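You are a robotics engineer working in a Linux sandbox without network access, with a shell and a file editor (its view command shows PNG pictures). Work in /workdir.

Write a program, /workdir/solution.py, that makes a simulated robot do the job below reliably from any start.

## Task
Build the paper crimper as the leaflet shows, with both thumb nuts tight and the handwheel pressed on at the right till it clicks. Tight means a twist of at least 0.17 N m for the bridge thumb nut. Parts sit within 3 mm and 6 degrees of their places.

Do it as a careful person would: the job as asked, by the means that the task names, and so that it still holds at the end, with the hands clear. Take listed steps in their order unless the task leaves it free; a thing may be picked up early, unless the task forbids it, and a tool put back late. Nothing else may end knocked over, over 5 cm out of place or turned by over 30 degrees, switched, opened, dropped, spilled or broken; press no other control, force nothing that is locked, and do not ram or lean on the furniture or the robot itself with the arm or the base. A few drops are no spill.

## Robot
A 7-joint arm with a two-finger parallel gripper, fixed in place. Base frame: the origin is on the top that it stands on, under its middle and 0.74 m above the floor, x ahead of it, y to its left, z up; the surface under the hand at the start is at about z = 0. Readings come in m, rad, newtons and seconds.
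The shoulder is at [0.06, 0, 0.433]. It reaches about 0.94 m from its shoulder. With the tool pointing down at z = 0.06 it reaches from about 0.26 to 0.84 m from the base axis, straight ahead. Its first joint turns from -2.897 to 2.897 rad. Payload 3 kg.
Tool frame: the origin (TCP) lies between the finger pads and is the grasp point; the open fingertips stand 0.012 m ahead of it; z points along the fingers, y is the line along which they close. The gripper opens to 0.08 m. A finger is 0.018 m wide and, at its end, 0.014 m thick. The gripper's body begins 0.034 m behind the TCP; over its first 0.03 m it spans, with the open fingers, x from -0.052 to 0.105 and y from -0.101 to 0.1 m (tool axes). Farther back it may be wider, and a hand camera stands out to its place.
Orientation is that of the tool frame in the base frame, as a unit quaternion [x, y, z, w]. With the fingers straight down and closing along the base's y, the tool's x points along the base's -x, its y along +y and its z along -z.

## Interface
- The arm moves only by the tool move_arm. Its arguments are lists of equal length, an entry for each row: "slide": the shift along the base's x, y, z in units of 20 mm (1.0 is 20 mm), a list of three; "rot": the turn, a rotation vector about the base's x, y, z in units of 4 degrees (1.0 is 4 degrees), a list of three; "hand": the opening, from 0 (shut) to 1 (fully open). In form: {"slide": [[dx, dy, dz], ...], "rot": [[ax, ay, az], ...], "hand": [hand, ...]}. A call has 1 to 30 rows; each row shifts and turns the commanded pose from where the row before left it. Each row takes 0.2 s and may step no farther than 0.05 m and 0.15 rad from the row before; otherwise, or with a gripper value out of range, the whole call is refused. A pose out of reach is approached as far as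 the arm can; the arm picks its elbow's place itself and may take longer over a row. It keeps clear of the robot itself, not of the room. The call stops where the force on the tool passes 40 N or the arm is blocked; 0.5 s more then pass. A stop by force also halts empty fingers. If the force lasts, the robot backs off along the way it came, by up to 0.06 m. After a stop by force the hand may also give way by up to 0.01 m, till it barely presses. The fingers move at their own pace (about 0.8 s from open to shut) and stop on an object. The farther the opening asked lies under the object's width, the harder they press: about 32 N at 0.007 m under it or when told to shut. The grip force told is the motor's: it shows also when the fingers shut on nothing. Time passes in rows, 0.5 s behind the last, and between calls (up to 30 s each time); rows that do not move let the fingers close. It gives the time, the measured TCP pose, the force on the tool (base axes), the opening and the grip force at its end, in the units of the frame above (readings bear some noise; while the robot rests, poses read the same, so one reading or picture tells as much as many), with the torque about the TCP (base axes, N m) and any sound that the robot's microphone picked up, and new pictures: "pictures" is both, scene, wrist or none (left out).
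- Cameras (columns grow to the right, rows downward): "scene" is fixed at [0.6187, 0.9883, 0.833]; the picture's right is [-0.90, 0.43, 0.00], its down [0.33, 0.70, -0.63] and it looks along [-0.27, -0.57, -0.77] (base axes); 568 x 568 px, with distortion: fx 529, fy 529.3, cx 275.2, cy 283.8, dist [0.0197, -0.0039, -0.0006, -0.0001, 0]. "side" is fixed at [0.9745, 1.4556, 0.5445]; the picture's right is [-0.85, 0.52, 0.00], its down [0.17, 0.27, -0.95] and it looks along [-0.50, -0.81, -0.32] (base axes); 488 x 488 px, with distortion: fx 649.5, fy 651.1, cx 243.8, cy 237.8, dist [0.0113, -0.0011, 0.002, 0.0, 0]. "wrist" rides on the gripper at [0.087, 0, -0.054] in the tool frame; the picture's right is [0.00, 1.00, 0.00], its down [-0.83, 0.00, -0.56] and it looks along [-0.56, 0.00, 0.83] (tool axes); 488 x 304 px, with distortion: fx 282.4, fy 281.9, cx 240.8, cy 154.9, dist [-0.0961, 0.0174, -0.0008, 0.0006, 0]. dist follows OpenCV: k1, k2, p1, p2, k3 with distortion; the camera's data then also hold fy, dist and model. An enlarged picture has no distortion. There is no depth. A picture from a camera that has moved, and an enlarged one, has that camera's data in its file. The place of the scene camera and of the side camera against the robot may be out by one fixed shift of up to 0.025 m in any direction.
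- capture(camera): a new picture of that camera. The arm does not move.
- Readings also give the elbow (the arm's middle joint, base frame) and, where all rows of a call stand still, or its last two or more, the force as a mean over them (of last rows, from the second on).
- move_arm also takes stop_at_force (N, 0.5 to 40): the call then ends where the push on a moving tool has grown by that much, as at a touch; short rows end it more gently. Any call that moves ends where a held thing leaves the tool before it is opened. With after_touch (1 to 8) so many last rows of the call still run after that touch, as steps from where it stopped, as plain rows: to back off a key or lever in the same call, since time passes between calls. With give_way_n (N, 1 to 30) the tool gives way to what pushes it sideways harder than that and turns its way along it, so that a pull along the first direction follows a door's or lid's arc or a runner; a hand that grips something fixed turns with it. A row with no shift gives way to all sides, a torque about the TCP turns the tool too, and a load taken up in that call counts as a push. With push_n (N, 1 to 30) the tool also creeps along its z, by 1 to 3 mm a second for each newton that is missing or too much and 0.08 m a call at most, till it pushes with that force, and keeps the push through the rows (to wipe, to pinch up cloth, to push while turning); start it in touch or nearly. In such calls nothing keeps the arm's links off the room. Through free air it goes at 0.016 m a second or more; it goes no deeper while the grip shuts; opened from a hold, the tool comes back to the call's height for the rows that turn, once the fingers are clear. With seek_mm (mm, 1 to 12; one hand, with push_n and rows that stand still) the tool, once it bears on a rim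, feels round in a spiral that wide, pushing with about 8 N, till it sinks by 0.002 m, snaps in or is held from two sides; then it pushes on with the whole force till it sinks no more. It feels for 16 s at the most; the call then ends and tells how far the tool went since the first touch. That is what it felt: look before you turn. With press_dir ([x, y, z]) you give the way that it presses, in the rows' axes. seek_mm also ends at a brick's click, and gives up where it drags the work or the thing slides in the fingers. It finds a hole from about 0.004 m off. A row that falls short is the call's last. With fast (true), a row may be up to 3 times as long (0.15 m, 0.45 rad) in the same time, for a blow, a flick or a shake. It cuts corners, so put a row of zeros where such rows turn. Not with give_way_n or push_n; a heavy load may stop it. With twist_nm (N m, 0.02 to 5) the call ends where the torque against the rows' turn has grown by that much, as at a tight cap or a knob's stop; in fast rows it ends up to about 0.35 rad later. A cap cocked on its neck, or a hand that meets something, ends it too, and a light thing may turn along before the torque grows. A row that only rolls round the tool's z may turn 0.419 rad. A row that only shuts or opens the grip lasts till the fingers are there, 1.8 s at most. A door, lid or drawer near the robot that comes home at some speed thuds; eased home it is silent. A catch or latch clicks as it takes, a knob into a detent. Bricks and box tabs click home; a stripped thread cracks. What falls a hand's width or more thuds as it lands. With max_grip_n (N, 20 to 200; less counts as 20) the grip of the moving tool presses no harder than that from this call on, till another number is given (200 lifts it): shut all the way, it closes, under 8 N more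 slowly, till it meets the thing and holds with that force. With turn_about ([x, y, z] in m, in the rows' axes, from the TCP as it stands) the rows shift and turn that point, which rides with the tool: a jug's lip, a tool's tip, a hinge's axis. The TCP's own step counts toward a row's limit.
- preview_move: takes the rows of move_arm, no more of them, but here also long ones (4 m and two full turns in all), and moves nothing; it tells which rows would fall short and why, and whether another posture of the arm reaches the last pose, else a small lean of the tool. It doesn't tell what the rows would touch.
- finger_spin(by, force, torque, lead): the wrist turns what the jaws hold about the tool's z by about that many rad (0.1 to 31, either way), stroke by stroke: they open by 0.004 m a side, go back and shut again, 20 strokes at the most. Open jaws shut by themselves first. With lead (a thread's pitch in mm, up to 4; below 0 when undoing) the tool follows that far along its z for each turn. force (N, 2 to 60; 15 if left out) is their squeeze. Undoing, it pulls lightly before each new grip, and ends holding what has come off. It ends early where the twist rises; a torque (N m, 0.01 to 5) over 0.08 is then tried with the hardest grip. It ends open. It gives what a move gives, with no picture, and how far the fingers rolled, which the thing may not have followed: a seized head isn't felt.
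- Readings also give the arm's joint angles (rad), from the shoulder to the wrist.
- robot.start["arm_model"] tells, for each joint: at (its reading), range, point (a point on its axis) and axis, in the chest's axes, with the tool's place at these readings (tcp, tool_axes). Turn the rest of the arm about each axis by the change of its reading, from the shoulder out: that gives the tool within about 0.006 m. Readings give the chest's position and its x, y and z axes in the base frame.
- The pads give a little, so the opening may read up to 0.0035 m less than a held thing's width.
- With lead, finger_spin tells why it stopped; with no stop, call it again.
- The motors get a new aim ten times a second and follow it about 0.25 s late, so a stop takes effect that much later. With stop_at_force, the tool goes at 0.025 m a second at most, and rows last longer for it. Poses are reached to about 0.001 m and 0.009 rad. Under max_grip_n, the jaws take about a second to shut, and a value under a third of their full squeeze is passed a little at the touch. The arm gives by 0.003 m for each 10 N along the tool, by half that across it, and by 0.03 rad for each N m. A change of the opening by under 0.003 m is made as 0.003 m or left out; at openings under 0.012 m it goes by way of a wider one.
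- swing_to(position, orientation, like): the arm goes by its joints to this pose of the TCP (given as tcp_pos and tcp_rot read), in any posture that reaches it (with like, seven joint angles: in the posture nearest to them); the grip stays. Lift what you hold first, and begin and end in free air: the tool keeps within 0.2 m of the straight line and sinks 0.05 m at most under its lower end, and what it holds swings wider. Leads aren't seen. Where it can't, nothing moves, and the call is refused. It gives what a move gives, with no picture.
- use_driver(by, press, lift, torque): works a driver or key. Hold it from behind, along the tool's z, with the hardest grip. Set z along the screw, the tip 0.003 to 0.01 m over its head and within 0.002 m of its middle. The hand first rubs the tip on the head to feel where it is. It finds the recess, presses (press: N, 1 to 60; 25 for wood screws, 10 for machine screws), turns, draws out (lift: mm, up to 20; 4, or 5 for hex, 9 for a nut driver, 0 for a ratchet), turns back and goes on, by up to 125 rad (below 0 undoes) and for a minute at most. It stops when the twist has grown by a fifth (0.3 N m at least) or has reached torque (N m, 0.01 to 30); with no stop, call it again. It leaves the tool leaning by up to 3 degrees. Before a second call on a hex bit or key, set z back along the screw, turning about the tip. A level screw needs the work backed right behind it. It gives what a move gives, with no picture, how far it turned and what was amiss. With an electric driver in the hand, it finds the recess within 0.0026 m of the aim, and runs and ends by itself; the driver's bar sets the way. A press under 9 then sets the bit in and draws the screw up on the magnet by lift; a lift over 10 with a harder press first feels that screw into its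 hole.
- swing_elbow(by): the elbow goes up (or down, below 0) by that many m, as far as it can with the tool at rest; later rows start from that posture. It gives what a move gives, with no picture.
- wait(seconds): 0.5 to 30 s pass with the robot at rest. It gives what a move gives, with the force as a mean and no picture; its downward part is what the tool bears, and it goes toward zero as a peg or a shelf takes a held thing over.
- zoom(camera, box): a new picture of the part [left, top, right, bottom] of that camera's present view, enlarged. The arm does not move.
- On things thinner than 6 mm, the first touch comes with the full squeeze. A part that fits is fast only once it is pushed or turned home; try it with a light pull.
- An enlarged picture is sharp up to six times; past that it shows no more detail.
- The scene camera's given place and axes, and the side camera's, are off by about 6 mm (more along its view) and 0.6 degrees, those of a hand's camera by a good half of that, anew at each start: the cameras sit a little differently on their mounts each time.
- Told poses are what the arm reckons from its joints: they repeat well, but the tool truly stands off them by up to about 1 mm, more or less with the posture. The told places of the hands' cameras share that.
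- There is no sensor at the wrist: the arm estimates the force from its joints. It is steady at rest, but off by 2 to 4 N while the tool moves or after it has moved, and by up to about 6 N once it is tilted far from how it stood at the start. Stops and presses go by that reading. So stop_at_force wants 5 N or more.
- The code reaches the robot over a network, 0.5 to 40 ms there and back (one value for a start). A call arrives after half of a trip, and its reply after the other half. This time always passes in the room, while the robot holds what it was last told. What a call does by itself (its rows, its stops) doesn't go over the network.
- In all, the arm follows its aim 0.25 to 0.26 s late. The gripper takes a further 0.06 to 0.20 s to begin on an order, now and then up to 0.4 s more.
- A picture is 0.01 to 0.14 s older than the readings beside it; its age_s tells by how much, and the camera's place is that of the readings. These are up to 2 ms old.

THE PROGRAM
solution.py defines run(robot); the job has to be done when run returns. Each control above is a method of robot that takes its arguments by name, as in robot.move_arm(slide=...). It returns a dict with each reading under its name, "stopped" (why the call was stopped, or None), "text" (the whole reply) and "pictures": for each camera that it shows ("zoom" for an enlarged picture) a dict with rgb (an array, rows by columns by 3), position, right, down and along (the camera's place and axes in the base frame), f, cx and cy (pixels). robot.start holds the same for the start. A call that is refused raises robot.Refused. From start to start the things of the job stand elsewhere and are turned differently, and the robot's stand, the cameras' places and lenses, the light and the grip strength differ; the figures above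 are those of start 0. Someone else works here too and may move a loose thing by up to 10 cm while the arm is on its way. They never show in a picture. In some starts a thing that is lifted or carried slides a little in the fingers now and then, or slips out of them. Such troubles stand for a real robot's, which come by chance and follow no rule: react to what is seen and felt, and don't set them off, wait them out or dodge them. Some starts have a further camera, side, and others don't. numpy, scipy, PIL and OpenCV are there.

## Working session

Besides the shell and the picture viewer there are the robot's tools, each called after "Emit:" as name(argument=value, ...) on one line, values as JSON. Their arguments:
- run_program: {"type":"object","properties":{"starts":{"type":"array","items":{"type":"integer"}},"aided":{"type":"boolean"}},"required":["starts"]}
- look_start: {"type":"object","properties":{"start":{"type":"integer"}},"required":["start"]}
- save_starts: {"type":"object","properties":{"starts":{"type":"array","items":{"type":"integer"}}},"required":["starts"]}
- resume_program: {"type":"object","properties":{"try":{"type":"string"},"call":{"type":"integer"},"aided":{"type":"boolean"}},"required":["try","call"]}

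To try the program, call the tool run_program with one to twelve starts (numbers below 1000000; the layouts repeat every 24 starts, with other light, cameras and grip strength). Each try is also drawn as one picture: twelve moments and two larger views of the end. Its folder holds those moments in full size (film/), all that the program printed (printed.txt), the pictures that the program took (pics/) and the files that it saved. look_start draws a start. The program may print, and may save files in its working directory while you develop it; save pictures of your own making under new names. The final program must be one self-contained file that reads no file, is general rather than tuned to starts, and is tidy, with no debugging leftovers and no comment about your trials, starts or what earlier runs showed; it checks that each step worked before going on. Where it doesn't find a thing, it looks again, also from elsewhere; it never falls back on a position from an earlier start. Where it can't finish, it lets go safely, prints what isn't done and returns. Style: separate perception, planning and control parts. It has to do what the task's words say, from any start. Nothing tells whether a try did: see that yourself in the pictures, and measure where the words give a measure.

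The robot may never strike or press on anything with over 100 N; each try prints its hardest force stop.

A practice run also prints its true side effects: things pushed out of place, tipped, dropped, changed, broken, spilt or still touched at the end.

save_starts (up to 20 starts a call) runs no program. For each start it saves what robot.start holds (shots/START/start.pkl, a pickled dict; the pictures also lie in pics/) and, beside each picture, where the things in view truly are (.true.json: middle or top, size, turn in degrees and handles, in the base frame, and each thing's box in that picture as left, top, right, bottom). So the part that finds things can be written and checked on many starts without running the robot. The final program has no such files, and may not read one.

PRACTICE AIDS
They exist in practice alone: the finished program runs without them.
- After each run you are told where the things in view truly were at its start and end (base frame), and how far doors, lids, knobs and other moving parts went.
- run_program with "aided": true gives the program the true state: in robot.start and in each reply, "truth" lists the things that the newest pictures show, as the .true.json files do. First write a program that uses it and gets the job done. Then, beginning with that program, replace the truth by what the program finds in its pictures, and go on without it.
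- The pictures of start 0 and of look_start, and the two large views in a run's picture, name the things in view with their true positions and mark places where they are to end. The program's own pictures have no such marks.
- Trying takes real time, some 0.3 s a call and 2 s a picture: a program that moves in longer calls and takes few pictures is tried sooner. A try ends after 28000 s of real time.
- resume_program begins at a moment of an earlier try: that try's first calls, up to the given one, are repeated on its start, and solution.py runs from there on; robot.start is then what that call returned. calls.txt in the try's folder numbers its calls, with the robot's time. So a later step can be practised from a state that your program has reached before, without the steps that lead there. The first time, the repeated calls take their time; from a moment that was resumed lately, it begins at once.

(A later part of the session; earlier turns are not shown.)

```bash
cd /workdir; ls; wc -l src/*; cat build.sh; cat dev/rake.py
```

```text
__pycache__
bak
build.sh
dev
dt
pics
runs
shots
solution.py
src
start0
tmp
   176 src/a_geometry.py
   390 src/b_models.py
   306 src/c_vision.py
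   334 src/d_search.py
   210 src/e_world.py
   491 src/f_planning.py
   160 src/g_control.py
   214 src/h_scout.py
   303 src/i_job.py
  2584 total
#!/bin/bash
# build.sh [dev [extra.py]]
cd /workdir; cat src/[a-z]_*.py > solution.py
if [ "$1" = dev ]; then cat dev/tail.py >> solution.py; [ -n "$2" ] && cat "$2" >> solution.py; fi
python -m py_compile solution.py && wc -l solution.py
def DEV(robot):
    b, _, (th, view) = resumed(robot, '/workdir/dev/s35.pkl'); arm = b.arm
    def tr(tag):
        robot.capture(camera='side')
        t = [t for t in robot.truth if 'silver drive' in t['name']]
        print(tag, 'tcp', np.round(arm.tool[:3, 3], 3), 'f', arm.force, str(arm.stopped)[:20], [(x['centre'], x['yaw'], x['tilt']) for x in t])
    T = shifted(turned(UP, YAW) @ POINTING_DOWN @ turned(AXIS_Y, PITCH), AT)
    arm.grip(OPEN)
    print(b.pilot.try_travel(shifted(T @ pose((0, 0, -0.04)), UP * 0.006)))
    arm.glide(T @ pose((0, 0, -0.015)), T, step=3 * MM, stop_at_force=8); tr('touch')
    for k in range(2):
        ok = arm.glide(shifted(arm.tool, (0.04, 0, 0)), step=2 * MM, give_way_n=8); tr(f'drag{k}')
        if not ok: break
    arm.glide(arm.tool @ pose((0, 0, -0.04))); tr('up'); robot.wait(seconds=3); tr('wait'); robot.capture(camera='scene')
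YAW, PITCH, AT, OPEN = 180, -40, (0.1565, -0.036, 0.045), 0.04
```

```bash
cd /workdir; cat src/a_geometry.py src/b_models.py
```

```text
"""Builds the paper crimper as its leaflet shows.

The program has six parts: geometry, models of the things, perception (model edges fitted to
pictures), planning (reach, clearance, grips and routes), control of the arm, and the job itself.
Poses are 4 x 4 matrices in metres; the models are written in millimetres.
"""
import itertools
from contextlib import contextmanager, suppress
from dataclasses import dataclass, field, replace
from functools import cache, cached_property
from typing import NamedTuple

import cv2
import numpy as np
from scipy.linalg import block_diag, eigvalsh
from scipy.spatial import ConvexHull
from scipy.spatial.transform import Rotation


class Setback(Exception):
    """Something went wrong that another attempt may mend."""


# ================================================================================================
# Geometry
# ================================================================================================

MM = 1e-3
AXIS_X, AXIS_Y, UP = np.eye(3)
SIDES = (1, -1)


def unit(vectors):
    return vectors / np.maximum(np.linalg.norm(vectors, axis=-1, keepdims=True), 1e-12)


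def pose(place=(0, 0, 0), turn=(0, 0, 0)):
    """The pose with this origin and this rotation vector."""
    matrix = np.eye(4)
    matrix[:3, :3] = cv2.Rodrigues(np.array(turn, float))[0]
    matrix[:3, 3] = place
    return matrix


def at_mm(x=0, y=0, z=0):
    return pose(np.array([x, y, z]) * MM)


def turned(axis, degrees):
    return pose(turn=np.asarray(axis) * np.radians(degrees))


def from_axes(place, x, y, z):
    matrix = pose(place)
    left, _, right = np.linalg.svd(np.column_stack([x, y, z]))
    matrix[:3, :3] = left @ right
    return matrix


def inverse(matrix):
    return np.linalg.inv(matrix)


def carry(matrix, points):
    return points @ matrix[:3, :3].T + matrix[:3, 3]


def shifted(matrix, shift):
    return pose(shift) @ matrix


def difference(start, end):
    """Shift and rotation vector, in the outer axes, from one pose (or many) to another."""
    rotation = end[..., :3, :3] @ np.swapaxes(start[..., :3, :3], -1, -2)
    shift = end[..., :3, 3] - start[..., :3, 3]
    return np.concatenate([shift, Rotation.from_matrix(rotation).as_rotvec()], axis=-1)


def nudged(matrix, change):
    """The pose after a shift and a turn about its own origin, as difference gives them."""
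    result = pose(turn=change[3:]) @ matrix
    result[:3, 3] = matrix[:3, 3] + change[:3]
    return result


def apart(first, second):
    """Distance in m and angle in degrees between two poses."""
    change = difference(first, second)
    return np.linalg.norm(change[:3]), np.degrees(np.linalg.norm(change[3:]))


def between(start, end, step, turn_step=0.12):
    """Poses along the straight way, without its start, no farther apart than the steps."""
    change = difference(start, end)
    count = max(np.linalg.norm(change[:3]) / step, np.linalg.norm(change[3:]) / turn_step, 1)
    count = int(np.ceil(count - 1e-6))
    return [nudged(start, change * k / count) for k in range(1, count + 1)]


def heading(vector):
    return np.degrees(np.arctan2(vector[1], vector[0]))


def grid(*ranges):
    return np.stack(np.meshgrid(*ranges, indexing="ij"), axis=-1).reshape(-1, len(ranges))


def spread(half, step):
    """Values from -half to half, a step apart, with zero among them."""
    count = int(half / step + 1e-6)
    return np.arange(-count, count + 1) * step


def ramp(values, low, high):
    return np.clip((values - low) / (high - low), 0, 1)


@dataclass
class Boxes:
    """Oriented boxes: what clearances are reckoned with."""
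    poses: np.ndarray
    halves: np.ndarray

    @staticmethod
    def of(*spans):
        """Boxes from (x0, x1, y0, y1, z0, z1) in mm."""
        spans = np.array(spans, float).reshape(-1, 3, 2) * MM
        return Boxes(np.array([pose(span.mean(1)) for span in spans]), np.ptp(spans, axis=2) / 2)

    def __add__(self, other):
        return Boxes(np.concatenate([self.poses, other.poses]),
                     np.concatenate([self.halves, other.halves]))

    def placed(self, matrix):
        return Boxes(matrix @ self.poses, self.halves)

    def grown(self, margin):
        return Boxes(self.poses, self.halves + margin)

    def lowest(self, carriers):
        """The height of the lowest corner, for each pose of what carries the boxes."""
        rows = (carriers[:, None] @ self.poses)[..., 2, :]
        return (rows[..., 3] - (np.abs(rows[..., :3]) * self.halves).sum(-1)).min(1)

    def distances(self, points):
        """How far each point is from each box."""
        axes = self.poses[:, :3, :3]
        local = np.tensordot(points, axes, (-1, 1)) - np.einsum("oi,oij->oj", self.poses[:, :3, 3], axes)
        return np.linalg.norm(np.maximum(np.abs(local) - self.halves, 0), axis=-1)

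    def gap(self, carriers, others, enough):
        """The clearance from other boxes, up to enough, for each pose of what carries these."""
        poses = carriers[:, None] @ self.poses
        rough = others.distances(poses[..., :3, 3]) - np.linalg.norm(self.halves, axis=1)[:, None]
        carrier, mine, theirs = np.nonzero(rough < enough)
        relative = inverse(others.poses)[theirs] @ poses[carrier, mine]
        gaps = np.full(len(carriers), enough)
        np.minimum.at(gaps, carrier, separation(relative, others.halves[theirs], self.halves[mine]))
        return gaps


def separation(relative, first, second):
    """The widest gap between pairs of boxes along their fifteen separating axes."""
    rotation, offset = relative[:, :3, :3], relative[:, :3, 3]
    size = np.abs(rotation)
    faces = np.abs(offset) - first - np.einsum("nij,nj->ni", size, second)
    backs = (np.abs(np.einsum("ni,nij->nj", offset, rotation)) - second
             - np.einsum("ni,nij->nj", first, size))
    a, b = [1, 2, 0], [2, 0, 1]
    edges = (np.abs(offset[:, b, None] * rotation[:, a] - offset[:, a, None] * rotation[:, b])
             - first[:, a, None] * size[:, b] - first[:, b, None] * size[:, a]
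             - second[:, None, a] * size[:, :, b] - second[:, None, b] * size[:, :, a])
    edges = np.where(size < 0.999, edges / np.sqrt(np.maximum(1 - size ** 2, 1e-6)), -1)
    return np.column_stack([faces, backs, edges.reshape(-1, 9)]).max(1, initial=-1)


# ================================================================================================
# Models: the things as unions of convex solids, each given by its corners in mm
# ================================================================================================

def stack(*levels):
    """A solid through level rectangles (z, x0, x1, y0, y1)."""
    return np.array([(x, y, z) for z, x0, x1, y0, y1 in levels
                     for x in (x0, x1) for y in (y0, y1)], float)


def cuboid(x0, x1, y0, y1, z0, z1):
    return stack((z0, x0, x1, y0, y1), (z1, x0, x1, y0, y1))


def prism_x(x0, x1, outline):
    return np.array([(x, y, z) for x in (x0, x1) for y, z in outline], float)


def prism_y(y0, y1, outline):
    return np.array([(x, y, z) for y in (y0, y1) for x, z in outline], float)


def lathe(profile, at=(0, 0, 0), along_x=False, count=24):
    """A solid of revolution through (height, radius) pairs."""
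    angles = np.arange(count) * 2 * np.pi / count
    circle = np.column_stack([np.cos(angles), np.sin(angles)]) * 2 / (1 + np.cos(np.pi / count))
    corners = np.concatenate([np.column_stack([radius * circle, np.full(count, height)])
                              for height, radius in profile])
    return np.roll(corners, int(along_x), axis=1) + at


def rounded(half_x, half_y, radius, z):
    """A level rectangle with round corners."""
    angles = np.radians(np.arange(0, 91, 22.5))
    corner = np.column_stack([half_x - radius * (1 - np.cos(angles)),
                              half_y - radius * (1 - np.sin(angles)), np.full(len(angles), z)])
    return np.concatenate([corner * (sx, sy, 1) for sx in SIDES for sy in SIDES])


def cushion(half_x, half_y, z0, z1, radius):
    """A slab with all its edges rounded."""
    angles = np.radians(np.arange(0, 91, 22.5))
    insets = zip(radius * (1 - np.cos(angles)), radius * (1 - np.sin(angles)))
    return np.concatenate([rounded(half_x - inset, half_y - inset, radius - inset + 0.01, z)
                           for inset, drop in insets for z in (z0 + drop, z1 - drop)])


class Body:
    """A union of convex solids that can hide points from a camera."""

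    def __init__(self, solids):
        self.hulls = [ConvexHull(solid * MM) for solid in solids]
        self.corners = np.concatenate([hull.points for hull in self.hulls])
        self.faces = [hull.equations[np.unique(hull.equations.round(5) + 0.0, axis=0,
                                               return_index=True)[1]] for hull in self.hulls]
        self.planes = np.concatenate(self.faces)
        self.firsts = np.cumsum([0] + [len(faces) for faces in self.faces[:-1]])
        self.middle = (self.corners.min(0) + self.corners.max(0)) / 2
        self.radius = np.linalg.norm(self.corners - self.middle, axis=1).max()

    def hides(self, points, eye):
        heights = points @ self.planes[:, :3].T + self.planes[:, 3] + 2e-5
        slopes = unit(eye - points) @ self.planes[:, :3].T
        slopes[np.abs(slopes) < 1e-9] = 1e-9
        crossings = -heights / slopes
        enters = np.maximum.reduceat(np.where(slopes < 0, crossings, -9), self.firsts, axis=1)
        leaves = np.minimum.reduceat(np.where(slopes > 0, crossings, 9), self.firsts, axis=1)
        reach = np.linalg.norm(eye - points, axis=1, keepdims=True)
        return ((leaves > enters) & (leaves > 2e-4) & (enters < reach)).any(1)

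    def within(self, points):
        """For each point and each solid, whether the point lies inside."""
        return np.stack([(points @ faces[:, :3].T + faces[:, 3]).max(1) < 0
                         for faces in self.faces], axis=1)


class Shape(Body):
    """A body with sample points on its edges and on marks (outlines drawn on its faces)."""

    def __init__(self, solids, marks=(), spacing=1.0):
        super().__init__(solids)
        edges = np.array([*self._creases(), *self._outlines(marks)])
        starts, spans = edges[:, :3], edges[:, 3:6] - edges[:, :3]
        lengths = np.linalg.norm(spans, axis=1) / (spacing * MM)
        sums = np.concatenate([[0], np.cumsum(lengths)])
        stations = np.arange(0.5, sums[-1])
        edge = np.searchsorted(sums, stations) - 1
        points = starts[edge] + spans[edge] * ((stations - sums[edge]) / lengths[edge])[:, None]
        tangents, owners = unit(spans[edge]), edges[edge, 13].astype(int)
        normals = edges[edge, 6:12].reshape(-1, 2, 3)
        keep = (owners < 0) | self._outer(points, tangents, normals[:, 0], owners)
        self.points, self.tangents, self.normals = points[keep], tangents[keep], normals[keep]
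        self.smooth, self.drawn = edges[edge, 12][keep] > 0, owners[keep] < 0
        lattice = grid(*np.linspace(self.corners.min(0), self.corners.max(0), 12).T[:, 1:-1])
        inner = lattice[self.within(lattice).any(1)]
        self.filling = inner[np.linspace(0, len(inner) - 1, 37).astype(int)]

    def _creases(self):
        for owner, hull in enumerate(self.hulls):
            normals = hull.equations[:, :3]
            for face, (corners, neighbours) in enumerate(zip(hull.simplices, hull.neighbors)):
                for opposite, other in enumerate(neighbours):
                    bend = normals[face] @ normals[other]
                    if other > face and bend < 0.99999:
                        start, end = hull.points[np.delete(corners, opposite)]
                        smooth = bend > 0.91 and len(hull.points) > 20
                        yield *start, *end, *normals[face], *normals[other], smooth, owner

    @staticmethod
    def _outlines(marks):
        for mark in marks:
            for start, end in zip(mark * MM, np.roll(mark, 1, axis=0) * MM):
                yield *start, *end, *UP, *UP, False, -1

    def _outer(self, points, tangents, normals, owners):
        """Which samples lie on an edge of the union, rather than on a seam between solids."""
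        across = np.cross(tangents, normals)
        around = np.array([self.within(points + 1e-4 * (np.cos(a) * normals + np.sin(a) * across))
                           for a in (np.arange(16) + 0.5) * np.pi / 8])
        filled = around.any(2).mean(0)
        own = around[:, np.arange(len(owners)), owners].mean(0)
        return (filled == own) | (filled < 0.45) | ((filled > 0.6) & (filled < 0.9))

    def visible(self, eye):
        """The samples that show as edges from this place."""
        facing = np.einsum("ni,nki->nk", eye - self.points, self.normals)
        showing = np.where(self.smooth, facing.prod(1) < 0, (facing > 0).any(1) | self.drawn)
        index = np.flatnonzero(showing)
        return index[~self.hides(self.points[index], eye)]


@dataclass(eq=False)
class Kind:
    """A sort of thing: how it looks, lies and is gripped."""
    name: str
    colour: str
    shape: Shape
    boxes: Boxes
    rests: list                                   # its own directions that can point up
    twins: list = field(default_factory=list)     # turns that leave it looking the same
    spindle: np.ndarray = None                    # its axis, where it is round
    stand: float = 0.0                            # the height of its stand on the mat
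    widths: dict = field(default_factory=dict)    # mm across, by the axis that the jaws close along
    waist: tuple = (0, 0, 0)                      # mm, where it is best gripped

    def depth(self, up):
        """How far it reaches below its origin with this direction of its own pointing up."""
        return -(self.shape.corners @ up).min()

    def foot(self, placing):
        """The height of its lowest point."""
        return placing[2, 3] - self.depth(placing[2, :3])

    def alike(self, placing):
        return [placing] + [placing @ twin for twin in self.twins]

    def nearest(self, placing, reference):
        """Of the poses in which it looks as in this one, the one turned least from a reference."""
        twins = self.alike(placing)
        if self.spindle is not None:
            spins = [difference(twin, reference)[3:] @ twin[:3, :3] @ self.spindle for twin in twins]
            twins = [twin @ pose(turn=self.spindle * spin) for twin, spin in zip(twins, spins)]
        return min(twins, key=lambda twin: apart(twin, reference)[1])

    def tilt(self, placing):
        """By how many degrees it is tilted from the way that it stands in the crimper."""
        if self.spindle is not None:
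            rise = np.clip(placing[2, :3] @ self.spindle, -1, 1)
            return abs(np.degrees(np.arcsin(rise)) - 90 * self.spindle[2])
        return np.degrees(np.arccos(np.clip(max(twin[2, 2] for twin in self.alike(placing)), -1, 1)))

    def mismatch(self, first, second):
        """By how many m and degrees two poses of it differ, as far as that shows."""
        distance = np.linalg.norm(carry(first, self.shape.middle) - carry(second, self.shape.middle))
        turns = [first[:3, :3].T @ other[:3, :3] for other in self.alike(second)]
        cosine = max((np.trace(turn) - 1) / 2 if self.spindle is None
                     else self.spindle @ turn @ self.spindle for turn in turns)
        return distance, np.degrees(np.arccos(np.clip(cosine, -1, 1)))

    def matches(self, first, second):
        distance, angle = self.mismatch(first, second)
        return distance < 2.5 * MM and angle < 7


ROLLER_Y = 17.5       # mm from the frame's middle to the line of the rollers
POST_X = 51.0
STUD_Y = 19.0
SOCKET_Y = -32.5
THREAD_PITCH = 1.0 * MM
FRAME_FLOOR = 16.1 * MM
MAT_TOP = 6 * MM
MAT_HALF = np.array([0.38, 0.16])
HALF_TURN = turned(UP, 180)


def fork(x0, x1, half, floor, mouth, top, flare, y=0.0):
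    """The two prongs beside a slot that takes a roller's shaft."""
    outline = [(5.3, floor), (half, floor), (half, top), (flare, top), (5.3, mouth)]
    return [prism_x(x0, x1, [(y + side * d, z) for d, z in outline]) for side in SIDES]


def frame_kind():
    y, k = ROLLER_Y, SOCKET_Y
    solids = [cushion(75, 67.5, 2.4, 16.1, 3.8), cuboid(-20, 20, k - 13, k + 13, 16.1, 43.8)]
    spans = [(-75, 75, -67.5, 67.5, 0, 16.1), (-20, 20, k - 13, k + 13, 16, 59.6)]
    for s in SIDES:
        solids.append(cuboid(s * 43.1, s * 58.8, y - 25.9, y + 25.9, 16.1, 44.7))
        solids += fork(s * 43.1, s * 58.8, 25.9, 44.7, 52.6, 55.4, 7.7, y)
        spans.append((s * 43.1, s * 58.8, y - 26, y + 26, 16, 55.4))
        for t in SIDES:
            solids.append(stack(*[(z, s * (46.5 + dx), s * (55.4 - dx), y + t * inner, y + t * 25.9)
                                  for z, dx, inner in [(55.4, 0, 10.3), (97.9, 0, 10.3),
                                                       (100, 1.05, 12.2)]]))
            spans.append((s * 46.5, s * 55.5, y + t * 10.3, y + t * 26, 55, 100))
        solids.append(lathe([(100, 3), (114.4, 3), (116, 2)], (s * POST_X, y + s * STUD_Y, 0)))
        spans.append((s * 48, s * 54, y + s * 16, y + s * 22, 100, 116))
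        solids.append(prism_y(k - 13, k + 13, [(s * x, z) for x, z in [
            (12.5, 43.8), (20, 43.8), (20, 59.6), (13.6, 59.6), (12.5, 58.2)]]))
        solids.append(prism_x(-12.5, 12.5, [(k + s * d, z) for d, z in [
            (5.45, 43.8), (13, 43.8), (13, 59.6), (6.55, 59.6), (5.45, 58.2)]]))
    return Kind("frame", "red", Shape(solids, spacing=2.5), Boxes.of(*spans), [UP])


def roller_kind(name, colour, right_end, twins):
    """A fluted roller along x with the given profiles of shaft at its right end."""
    profiles = [[(-41.8, 13.7), (41.8, 13.7)], [(-62, 4.4), (-61.4, 4.95), (-41.8, 4.95)], *right_end]
    shape = Shape([lathe(profile, along_x=True) for profile in profiles], spacing=1.2)
    boxes = Boxes.of((-42, 42, -14, 14, -14, 14), (-62, right_end[-1][-1][0], -5, 5, -5, 5))
    return Kind(name, colour, shape, boxes, [UP], twins, AXIS_X, 4 * MM, {1: 28})


def bearing_kind():
    solids = []
    for x0, x1, half in [(-4.95, 4.95, 9.95), (4.95, 8, 14), (-8, -4.95, 14)]:
        solids += [cuboid(x0, x1, -half, half, 0, 17.4), *fork(x0, x1, half, 17.4, 25.9, 28, 7.2)]
    return Kind("white bearing block", "bright", Shape(solids, spacing=0.8),
                Boxes.of((-8, 8, -14, 14, 0, 28)), [UP, AXIS_X, AXIS_Y, -UP], [HALF_TURN],
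                widths={0: 16, 1: 28}, waist=(0, 0, 14))


def pressure_kind():
    solids = [cuboid(-5, 5, -9.9, 9.9, 0, 16)] + [cuboid(5 * s, 8 * s, -14, 14, 0, 16) for s in SIDES]
    flips = [at_mm(z=16) @ turned(axis, 180) for axis in (AXIS_X, AXIS_Y)]
    return Kind("black pressure block", "black", Shape(solids, spacing=0.7),
                Boxes.of((-8, 8, -14, 14, 0, 16)), [UP, AXIS_X, AXIS_Y], [HALF_TURN, *flips],
                widths={0: 16, 1: 28}, waist=(0, 0, 8))


def bridge_kind():
    plate = np.concatenate([rounded(66, 27, 6.8, z) for z in (0, 7)])
    holes = [lathe([(z, 3)], (s * POST_X, s * STUD_Y, 0)) for s in SIDES for z in (0, 7)]
    return Kind("silver bridge", "bright", Shape([plate], holes, spacing=1.2),
                Boxes.of((-66, 66, -27, 27, 0, 7)), [UP, -UP], [HALF_TURN], stand=7.5 * MM,
                widths={1: 54}, waist=(0, 0, 3.5))


def nut_kind():
    solids = [lathe([(2.4, 11.95), (12, 11.55)]), lathe([(0, 7), (2.4, 7)])]
    shape = Shape(solids, [lathe([(z, 3.2)]) for z in (0, 12)], spacing=0.7)
    return Kind("thumb nut", "gold", shape, Boxes.of((-12, 12, -12, 12, 0, 12)), [UP, AXIS_X, -UP],
                [], UP, widths={1: 24.5}, waist=(0, 0, 7))


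def feed_kind():
    solids = [cuboid(-28, 28, -30, 30, 15.5, 19.3), cuboid(-12, 12, -5, 5, 0, 15.5)]
    solids += [cuboid(25 * s, 28 * s, -30, 30, 19.3, 25) for s in SIDES]
    boxes = Boxes.of((-28, 28, -30, 30, 15.5, 25), (-12, 12, -5, 5, 0, 15.5))
    lines = [stack((19.3, x - 0.3, x + 0.3, -27.5, 27.5))[[0, 1, 3, 2]] for x in (-19.05, 0, 19.05)]
    tipped = unit(np.array([0, 15.5, 25]))
    return Kind("feed plate", "black", Shape(solids, lines, 1.2), boxes, [UP, tipped, -UP],
                [HALF_TURN], widths={0: 56, 1: 60}, waist=(0, 0, 20))


def wheel_kind():
    disc = lathe([(-4, 23), (-2, 24.7), (10, 24.7), (12, 23)], along_x=True)
    hub = lathe([(-12, 10), (-4, 10)], along_x=True)
    shape = Shape([disc, hub], [lathe([(-12, 4.2)], along_x=True)])
    boxes = Boxes.of((-4, 12, -25, 25, -25, 25), (-12, -4, -10, 10, -10, 10))
    return Kind("handwheel", "black", shape, boxes, [UP, -AXIS_X, AXIS_X], [], AXIS_X, 3 * MM,
                {1: 50}, (4, 0, 0))


FRAME = frame_kind()
DRIVE_ROLLER = roller_kind("silver drive roller", "bright",
                           [[(41.8, 4.95), (66, 4.95)], [(66, 4), (75, 4), (78, 3)]], [])
TOP_ROLLER = roller_kind("gold top roller", "gold", [[(41.8, 4.95), (61.4, 4.95), (62, 4.4)]],
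                         [HALF_TURN])
BEARING = bearing_kind()
PRESSURE = pressure_kind()
BRIDGE = bridge_kind()
NUT = nut_kind()
FEED_PLATE = feed_kind()
WHEEL = wheel_kind()
PART_KINDS = [BRIDGE, DRIVE_ROLLER, TOP_ROLLER, FEED_PLATE, WHEEL, NUT, BEARING, PRESSURE]

# The mat, with the leaflet on its +y side, the rails on it, and the tub and two walls around it.
MAT_SPAN = (-380, 380, -160, 160, 0, 6)
MAT = Kind("mat", "blue", Shape([cuboid(*MAT_SPAN)], spacing=8), Boxes.of(MAT_SPAN), [UP])
RAIL_SPANS = [(150, 188, y - 2.5, y + 2.5, 6, 22) for y in (-88, -66)]
RAIL_BOXES = Boxes.of(*RAIL_SPANS)
RAIL_BODY = Body([cuboid(*span) for span in RAIL_SPANS])
SURROUNDINGS = Boxes.of((465, 800, 80, 500, 0, 200), (-1200, -665, -1500, 1500, 0, 1500),
                        (-1200, 1500, 560, 1200, 0, 1500))
LEAFLET_STRIP = Boxes.of((-320, 320, 210, 560, 0, 270))     # kept clear of while it isn't found

# The leaflet leans back from its lower edge. It is found by the red patches of its drawings.
LEAFLET_FACE = at_mm(0, -95, 2) @ turned(AXIS_X, 60)
LEAFLET_PATCHES = MM * np.array([
    (-150, 207), (-46, 203), (55, 201), (156, 201), (-148, 112), (-47, 111), (54, 111),
    (150, 104), (-186, 22), (-19, 30), (96, 25), (148, 25)])
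LEAFLET_BOXES = (Boxes.of((-210, 210, 0, 305, -60, 0)).placed(LEAFLET_FACE)
                 + Boxes.of((-210, 210, 55, 97, 0, 265)))
LEAFLET_BODY = Body([prism_x(-210, 210, [(-96, 0), (58, 265), (97, 0)])])

# The robot's own plinth, column and post, in the base frame.
PLINTH_SPANS = [(-150, 150, -125, 215, 68, 102), (-100, 125, -75, 75, 0, 330),
                (-210, -100, 120, 220, 100, 1200)]
PLINTH_BOXES = Boxes.of(*PLINTH_SPANS)
PLINTH_BODY = Body([cuboid(*span) for span in PLINTH_SPANS])

# The hand, in the tool frame. A finger is given as it stands with the jaws shut.
FULL_OPENING = 0.08
PLAY = 10 * MM        # how much wider than a thing the jaws open
POINTING_DOWN = turned(AXIS_Y, 180)
FINGERTIP = 12 * MM
PAD_HALF = 9 * MM
FINGER_BODY = Body([stack((11, -9.5, 9.5, 0.1, 14.5), (-8, -10, 10, 0.1, 16),
                          (-24, -12, 12, 0.1, 27), (-36, -12, 12, 0.1, 27))])
FINGER_BOXES = Boxes.of((-9, 9, 0, 14, -8, 12), (-10, 10, 0, 21, -18, -8),
                        (-10.5, 10.5, 0, 26, -34, -18))
PALM_BOXES = (Boxes.of((-22, 22, -102, 102, -52, -34), (-27, 27, -102, 102, -78, -52),
                       (-32, 32, -102, 102, -105, -78), (-52, -20, -17, 17, -88, -48),
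                       (-44, 44, -48, 96, -210, -105), (-52, 52, -52, 52, -290, -170))
              + Boxes.of((-28, 28, -6, 6, -6, 6)).placed(at_mm(56, 0, -83.5) @ turned(AXIS_Y, -25.6))
              + Boxes.of((-14, 14, -14, 14, -14, 14)).placed(at_mm(94, 0, -66) @ turned(AXIS_Y, -34)))


def finger_poses(opening):
    return [side @ pose((0, opening / 2, 0)) for side in (np.eye(4), HALF_TURN)]


def hand_boxes(opening):
    first, second = finger_poses(opening)
    return PALM_BOXES + FINGER_BOXES.placed(first) + FINGER_BOXES.placed(second)


@dataclass(eq=False)
class Step:
    """One picture of the leaflet: a part, its seat in the frame and its way there."""
    kind: Kind
    seat: np.ndarray
    way: list                 # mm from the seat, in the frame's axes: where the part halts
    short: float = 0.3        # mm short of the seat at which the part is set in

    @property
    def outward(self):
        return unit(self.way[-1])

    def stations(self, seat):
        """The poses on the way, then the one in which the part is set in."""
        return [at_mm(*offset) @ seat for offset in (*self.way, self.outward * self.short)]


def from_above(*heights):
    return np.outer(heights, UP)


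STEPS = [
    Step(DRIVE_ROLLER, at_mm(0, ROLLER_Y, 49.65), from_above(85, 23)),
    *[Step(BEARING, at_mm(s * POST_X, ROLLER_Y, 55.4), from_above(75, 49), 1.5) for s in SIDES],
    Step(TOP_ROLLER, at_mm(0, ROLLER_Y, 77.7), from_above(58, 23)),
    *[Step(PRESSURE, at_mm(s * POST_X, ROLLER_Y, 83.4), from_above(46, 21), 2.5) for s in SIDES],
    Step(BRIDGE, at_mm(0, ROLLER_Y, 100), from_above(38, 20)),
    *[Step(NUT, at_mm(s * POST_X, ROLLER_Y + s * STUD_Y, 107), from_above(32, 13), 6)
      for s in SIDES],
    Step(FEED_PLATE, at_mm(0, SOCKET_Y, 43.9), np.array([(0, -12, 62), (0, -12, 22), (0, 0, 22)])),
    Step(WHEEL, at_mm(78, ROLLER_Y, 49.65), np.array([(30, 0, 100), (30, 0, 0), (17, 0, 0)]), 0),
]


@cache
def assembly(count):
    """The frame with the parts of the first steps in it, as one kind of thing."""
    solids, boxes = [hull.points / MM for hull in FRAME.shape.hulls], FRAME.boxes
    for step in STEPS[:count]:
        solids += [carry(step.seat, hull.points) / MM for hull in step.kind.shape.hulls]
        boxes += step.kind.boxes.placed(step.seat)
    return replace(FRAME, shape=Shape(solids, spacing=2.5), boxes=boxes)
```

```bash
cd /workdir; cat src/e_world.py src/g_control.py
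```

```text
# ================================================================================================
# Perception: the cameras, and what is known of the bench
# ================================================================================================

class Eyes:
    """The cameras, with what has been learnt of their mounts and colours."""

    def __init__(self, robot, tool):
        self.robot = robot
        self.lenses = robot.start["pictures"]
        self.corrections = {name: np.eye(4) for name in self.lenses}
        self.mat_colours = {}
        self.told_mount = inverse(tool) @ camera_pose(self.lenses["wrist"])

    @property
    def mount(self):
        """The wrist camera in the tool frame."""
        return self.told_mount @ self.corrections["wrist"]

    def whole(self, name):
        picture = self.robot.capture(camera=name)["pictures"][name]
        if name not in self.mat_colours:
            mask = blue_mask(picture["rgb"])
            if mask.sum() < 3000:
                raise Setback(f"the {name} camera doesn't see the mat")
            self.mat_colours[name] = np.median(logarithm(picture["rgb"])[mask], axis=0)
        return View.of(picture, self.corrections[name], self.mat_colours[name])

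    def enlarged(self, name, corner, far_corner):
        size = np.array(self.lenses[name]["rgb"].shape[1::-1])
        half = np.clip((far_corner - corner) / 2, size / 12, size / 2)
        middle = np.clip((corner + far_corner) / 2, half, size - half)
        box = [int(value) for value in (*(middle - half), *(middle + half))]
        picture = self.robot.zoom(camera=name, box=box)["pictures"]["zoom"]
        return View.of(picture, self.corrections[name], self.mat_colours[name])

    def close_up(self, tool, points, margin):
        """The wrist camera's picture of these points and a margin (in m) around them."""
        lens = self.lenses["wrist"]
        whole = View(lens["rgb"], tool @ self.mount, lens["f"], (lens["cx"], lens["cy"]), None)
        pixels, depths = whole.project(points)
        margins = margin * whole.focal / np.maximum(depths, 0.05)[:, None]
        return self.enlarged("wrist", *np.clip([(pixels - margins).min(0), (pixels + margins).max(0)],
                                               0, whole.size))

    def mosaic(self, name, whole, points):
        """A fixed camera's picture, sharpened by enlarged tiles wherever it shows the points."""
        side = 0.4 * whole.size[0]
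        pixels = whole.project(points)[0]
        pixels = pixels[whole.shows(pixels, 0)]
        tiles = []
        while len(pixels) > 0.01 * len(points) and len(tiles) < 8:
            starts = np.linspace(0, whole.size[0] - side, 13)
            corners = grid(starts, starts)
            inside = (np.abs(pixels - corners[:, None] - side / 2) < side / 2 - 3).all(2)
            best = (inside @ (1 / np.maximum(inside.sum(0), 1))).argmax()
            tiles.append(self.enlarged(name, corners[best], corners[best] + side))
            pixels = pixels[~inside[best]]
        return whole.sharpened(tiles) if tiles else whole


@dataclass(eq=False)
class Thing:
    kind: Kind
    pose: np.ndarray
    quality: float = 1.0      # how sure it is that the thing is there
    doubt: float = 0.0        # how far its place may be off

    @property
    def middle(self):
        return carry(self.pose, self.kind.shape.middle)

    @property
    def corners(self):
        return carry(self.pose, self.kind.shape.corners)

    def overlaps(self, other):
        mine, theirs = (thing.kind.boxes.placed(thing.pose) for thing in (self, other))
        return min(mine.distances(other.middle).min(), theirs.distances(self.middle).min()) < 2 * MM


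class World:
    """Where the things on the bench are, as far as the cameras have shown it."""

    def __init__(self):
        self.mat = self.leaflet = self.frame = None
        self.done = 0                 # how many of the steps are done
        self.loose = []
        self.ruled_out = []           # what a close look showed not to be there
        self.strikes = []             # things that the jaws didn't get, once for each time
        self.stray = None             # the place from which a part has gone, till it is looked for
        self.bare = np.zeros((0, 3))  # places on the mat, with the radius that is free around them

    def things(self, apart_from=None):
        return [thing for thing in (self.frame, *self.loose) if thing not in (None, apart_from)]

    def blockers(self, apart_from=None):
        """What can hide things from a camera."""
        fixed = [(PLINTH_BODY, np.eye(4)), (RAIL_BODY, self.mat), (LEAFLET_BODY, self.leaflet)]
        return ([(body, placing) for body, placing in fixed if placing is not None]
                + [(thing.kind.shape, thing.pose) for thing in self.things(apart_from)])

    def obstacles(self, apart_from=None):
        """What the hand has to keep clear of, beside the mat and the table."""
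        boxes = PLINTH_BOXES + (RAIL_BOXES.grown(2 * MM) + SURROUNDINGS).placed(self.mat)
        boxes += (LEAFLET_STRIP.placed(self.mat) if self.leaflet is None
                  else LEAFLET_BOXES.grown(12 * MM).placed(self.leaflet))
        for thing in self.things(apart_from):
            boxes += thing.kind.boxes.grown(thing.doubt).placed(thing.pose)
        return boxes

    @contextmanager
    def without(self, things):
        """Leaves these loose things out for a while, to plan as if they were gone."""
        loose, self.loose = self.loose, [thing for thing in self.loose if thing not in things]
        try:
            yield
        finally:
            self.loose = loose

    def neighbours(self, thing, radius):
        """The other loose things near a thing, the nearest first."""
        distances = {other: np.linalg.norm(other.middle - thing.middle) for other in self.loose}
        return [other for other in sorted(self.loose, key=distances.get)
                if other is not thing and distances[other] < radius]

    def steps_left(self, kind):
        return [step for step in STEPS[self.done:] if step.kind is kind]

    def leads(self, kind):
        """Where things of this kind seem to be, the likeliest first. Two strikes put one out."""
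        leads = [thing for thing in self.loose
                 if thing.kind is kind and sum(map(thing.overlaps, self.strikes)) < 2]
        return sorted(leads, key=lambda thing: -thing.quality)

    def rule_out(self, thing):
        self.loose.remove(thing)
        self.ruled_out.append(thing)
        self.stray = thing.middle

    def note_step_done(self):
        self.strikes.clear()
        self.done += 1
        self.frame.kind = assembly(self.done)
        self.loose = [thing for thing in self.loose if self.steps_left(thing.kind)]

    def off_mat(self, place):
        return (np.abs(carry(inverse(self.mat), place)[:2]) - MAT_HALF).max()

    def floors(self, thing):
        """The heights on which a thing may rest where it is."""
        if self.frame.kind.boxes.placed(self.frame.pose).distances(thing.middle * (1, 1, 0.01)).min() < 0.01:
            return [MAT_TOP, MAT_TOP + FRAME_FLOOR]
        outside = self.off_mat(thing.middle)
        on_mat = sorted({MAT_TOP, MAT_TOP + thing.kind.stand})
        return [0.0] * int(outside > -0.012) + on_mat * int(outside < 0.012)

    def likelihood(self, kind, placing):
        """Parts are mostly on the mat, and mostly upright."""
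        return ((1 - 0.3 * ramp(self.off_mat(placing[:3, 3]), 0.03, 0.12))
                * (1 - 0.15 * (kind.tilt(placing) > 25)))

    def read_bench(self, view):
        """Finds the mat and the leaflet in a fixed camera's picture."""
        mat = find_mat(view)
        if mat is None:
            raise Setback("the mat isn't seen")
        self.leaflet = find_leaflet(view, mat)
        behind = np.zeros(3) if self.leaflet is None else self.leaflet[:3, 3]
        self.mat = mat if carry(inverse(mat), behind)[1] > 0 else mat @ HALF_TURN

    def read_frame(self, view, spots, doubt):
        """Searches a picture for the frame, and tells whether it is there."""
        kind = assembly(self.done)
        fits = [found for found in search(view, kind, spots, places=2) if found.support > 0.4]
        if fits:
            found = fits[0].pose
            place = view.ground(view.project(found[None, :3, 3])[0], MAT_TOP)[0]
            level = pose(place) @ turned(UP, heading(found[:3, 0]))
            self.frame = Thing(kind, level, doubt=doubt)
        return bool(fits)

    def read_parts(self, view, kind, spots, floor=MAT_TOP):
        """Searches a picture for loose parts of a kind."""
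        wanted = len(self.steps_left(kind))
        fits = search(view, kind, spots, self.blockers(), wanted + 2, floor)
        leads = [Thing(kind, found.pose, found.quality * self.likelihood(kind, found.pose), 3 * MM)
                 for found in fits]
        for lead in sorted(leads, key=lambda thing: -thing.quality):
            known = self.things() + [thing for thing in self.ruled_out if thing.kind is kind]
            enough = 0.3 if len(self.leads(kind)) < wanted else 0.7
            if lead.quality > enough and not any(map(lead.overlaps, known)):
                self.loose.append(lead)

    def read_all_parts(self, view):
        """Searches a fixed camera's picture anew for all the parts that are still wanted."""
        self.loose, self.stray = [], None
        for kind in filter(self.steps_left, PART_KINDS):
            self.read_parts(view, kind, spots_on(self.mat, 0.1, search_step(kind)))

    def read_bare_places(self, view):
        cell = 4 * MM
        local = grid(spread(MAT_HALF[0] + cell, cell), spread(MAT_HALF[1] + cell, cell), [MAT_TOP])
        points = carry(self.mat, local)
        blue = view.read(view.colours["blue"], view.project(points)[0]) > 0.3
        blue = blue.astype(np.uint8).reshape(len(np.unique(local[:, 0])), -1)
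        room = cv2.distanceTransform(cv2.medianBlur(blue, 3), cv2.DIST_L2, 5).ravel() * cell
        self.bare = np.column_stack([points[:, :2], room])[room > 0.02][::3]


# ================================================================================================
# Control: the arm
# ================================================================================================

class Arm:
    """Moves the arm and keeps its latest readings."""

    def __init__(self, robot):
        self.robot = robot
        self.asked = FULL_OPENING
        self.heard = ""           # the sounds since they were last forgotten
        self.read(robot.start)

    def read(self, reply):
        self.tool = pose(reply["tcp_pos"], Rotation.from_quat(reply["tcp_rot"]).as_rotvec())
        self.joints = np.array(reply["joint angles"])
        self.opening, self.squeeze = reply["gripper_width"], reply["grasp_force"]
        self.force = np.array(reply["ft_force"])
        self.stopped = reply["stopped"]
        self.heard += str(reply.get("heard") or "")

    def rows(self, steps):
        return {"slide": (steps[:, :3] / 0.02).tolist(),
                "rot": (steps[:, 3:] / np.radians(4)).tolist(),
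                "hand": [self.asked / FULL_OPENING] * len(steps)}

    def steps_through(self, poses):
        poses = np.array([self.tool, *poses])
        return difference(poses[:-1], poses[1:])

    def move(self, steps, **options):
        """Makes these steps, a row for each. Tells whether nothing stopped it."""
        try:
            self.read(self.robot.move_arm(**self.rows(steps), pictures="none", **options))
        except self.robot.Refused as refusal:
            raise Setback(f"a move was refused: {refusal}") from refusal
        return not self.stopped

    def can_reach(self, *poses):
        return "fall short" not in self.robot.preview_move(**self.rows(self.steps_through(poses)))["text"]

    def swing(self, tool, joints):
        """Goes by the joints to this pose and posture. Tells whether the robot agreed to."""
        orientation = Rotation.from_matrix(tool[:3, :3]).as_quat()
        try:
            self.read(self.robot.swing_to(position=tool[:3, 3].tolist(), like=joints.tolist(),
                                          orientation=orientation.tolist()))
        except self.robot.Refused:
            return False
        return True

    def follow(self, poses, **options):
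        """Goes through these poses, a row for each. Tells whether nothing stopped it."""
        while poses:
            count = int(np.ceil(len(poses) / np.ceil(len(poses) / 27)))
            rows = (between(self.tool, poses[0], 0.049, 0.149) + poses[1:count])[:30]
            if not self.move(self.steps_through(rows), **options):
                return False
            poses = poses[count:]
        return True

    def glide(self, *stations, step=0.012, **options):
        """Goes straight through these poses."""
        legs = zip((self.tool, *stations), stations)
        return self.follow([tool for leg in legs for tool in between(*leg, step, 0.06)], **options)

    def settle(self, goal):
        """Takes out what is left between the tool and a pose that it has come to."""
        distance, angle = apart(self.tool, goal)
        there = distance < 0.25 * MM and angle < 0.3
        return there or self.follow(between(self.tool, goal, 0.01, 0.05) + [goal])

    def spin(self, angle, twist):
        """Screws in what stands between the jaws. Tells whether it met this twist on the way."""
        lead = THREAD_PITCH / MM
        self.read(self.robot.finger_spin(by=angle, force=60, torque=twist, lead=lead))
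        return "torque asked for" in str(self.stopped)

    def push(self, shift, **options):
        """Shifts the aim in small steps, whether or not the tool can follow."""
        count = int(np.linalg.norm(shift) / (1.5 * MM)) + 1
        return self.move(np.tile([*shift / count, 0, 0, 0], (count, 1)), **options)

    def seek(self, direction):
        """Feels round for an opening with what the tool holds, and lets it sink in gently."""
        self.move(np.zeros((3, 6)), push_n=10, seek_mm=4, press_dir=direction.tolist())

    def grip(self, opening):
        self.asked = min(opening, FULL_OPENING)
        for _ in range(3):
            before = self.opening
            self.move(np.zeros((2, 6)))
            there = abs(self.opening - self.asked) < 1.5 * MM or not opening and self.squeeze > 20
            if there or abs(self.opening - before) < 0.5 * MM:
                break


class Pilot:
    """Takes the hand, and what it holds, along the planner's routes."""

    def __init__(self, arm, world, planner):
        self.arm, self.world, self.planner = arm, world, planner
        self.held = None          # the thing in the jaws, with its pose in the tool frame
        self.width = None         # how wide that thing is between the jaws

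    def boxes(self):
        hand = hand_boxes(max(self.arm.opening, self.arm.asked))
        return hand if self.held is None else hand + self.held.kind.boxes.placed(self.held.pose)

    def check(self, arrived=True):
        """After a move: is the held part still there, and was the way free?"""
        if self.held is not None and ("left the tool" in str(self.arm.stopped)
                                      or self.arm.opening < self.width - 6 * MM):
            name, self.held = self.held.kind.name, None
            self.world.stray = self.arm.tool[:3, 3]
            self.arm.grip(self.width + PLAY)
            raise Setback(f"the {name} has left the jaws")
        if not arrived:
            self.world.stray = self.arm.tool[:3, 3]
            self.planner.least_height = min(max(self.planner.least_height, self.arm.tool[2, 3]) + 0.06, 0.35)
            raise Setback("the arm has met something")

    def try_travel(self, goal):
        """Goes to this pose if there is a clear way, and tells whether there was."""
        route = self.planner.route(self.arm.joints, goal, self.boxes())
        if route is None:
            return False
        self.check(self.arm.follow(route.rise))
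        for tool, joints in route.swings:
            before = self.arm.tool, self.arm.joints
            if not self.arm.swing(tool, joints):
                return False
            self.check()
            if self.arm.stopped:
                self.arm.swing(*before)
                self.check(arrived=False)
        if route.fall and not self.planner.has_room(self.arm.joints, route.fall):
            return False
        self.check(self.arm.follow(route.fall + route.fall[-1:]))
        return apart(self.arm.tool, goal)[0] < 5 * MM

    def can_go_on(self, *poses):
        """Whether the arm can go through these poses, from the posture that it has come to."""
        return self.planner.has_room(self.arm.joints, poses) and self.arm.can_reach(*poses)

    def travel(self, *goals):
        """Goes to the first of these poses that it can get to."""
        if not any(map(self.try_travel, goals[:10])):
            self.rise()
            raise Setback("there is no clear way")

    def rise(self):
        """Takes the hand a little way up, out of a tight place."""
        self.arm.glide(shifted(self.arm.tool, UP * 0.03), stop_at_force=15)

    def retreat(self):
        """Draws the empty hand back along its fingers."""
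        self.check(self.arm.glide(self.arm.tool @ pose((0, 0, -0.04))))
```

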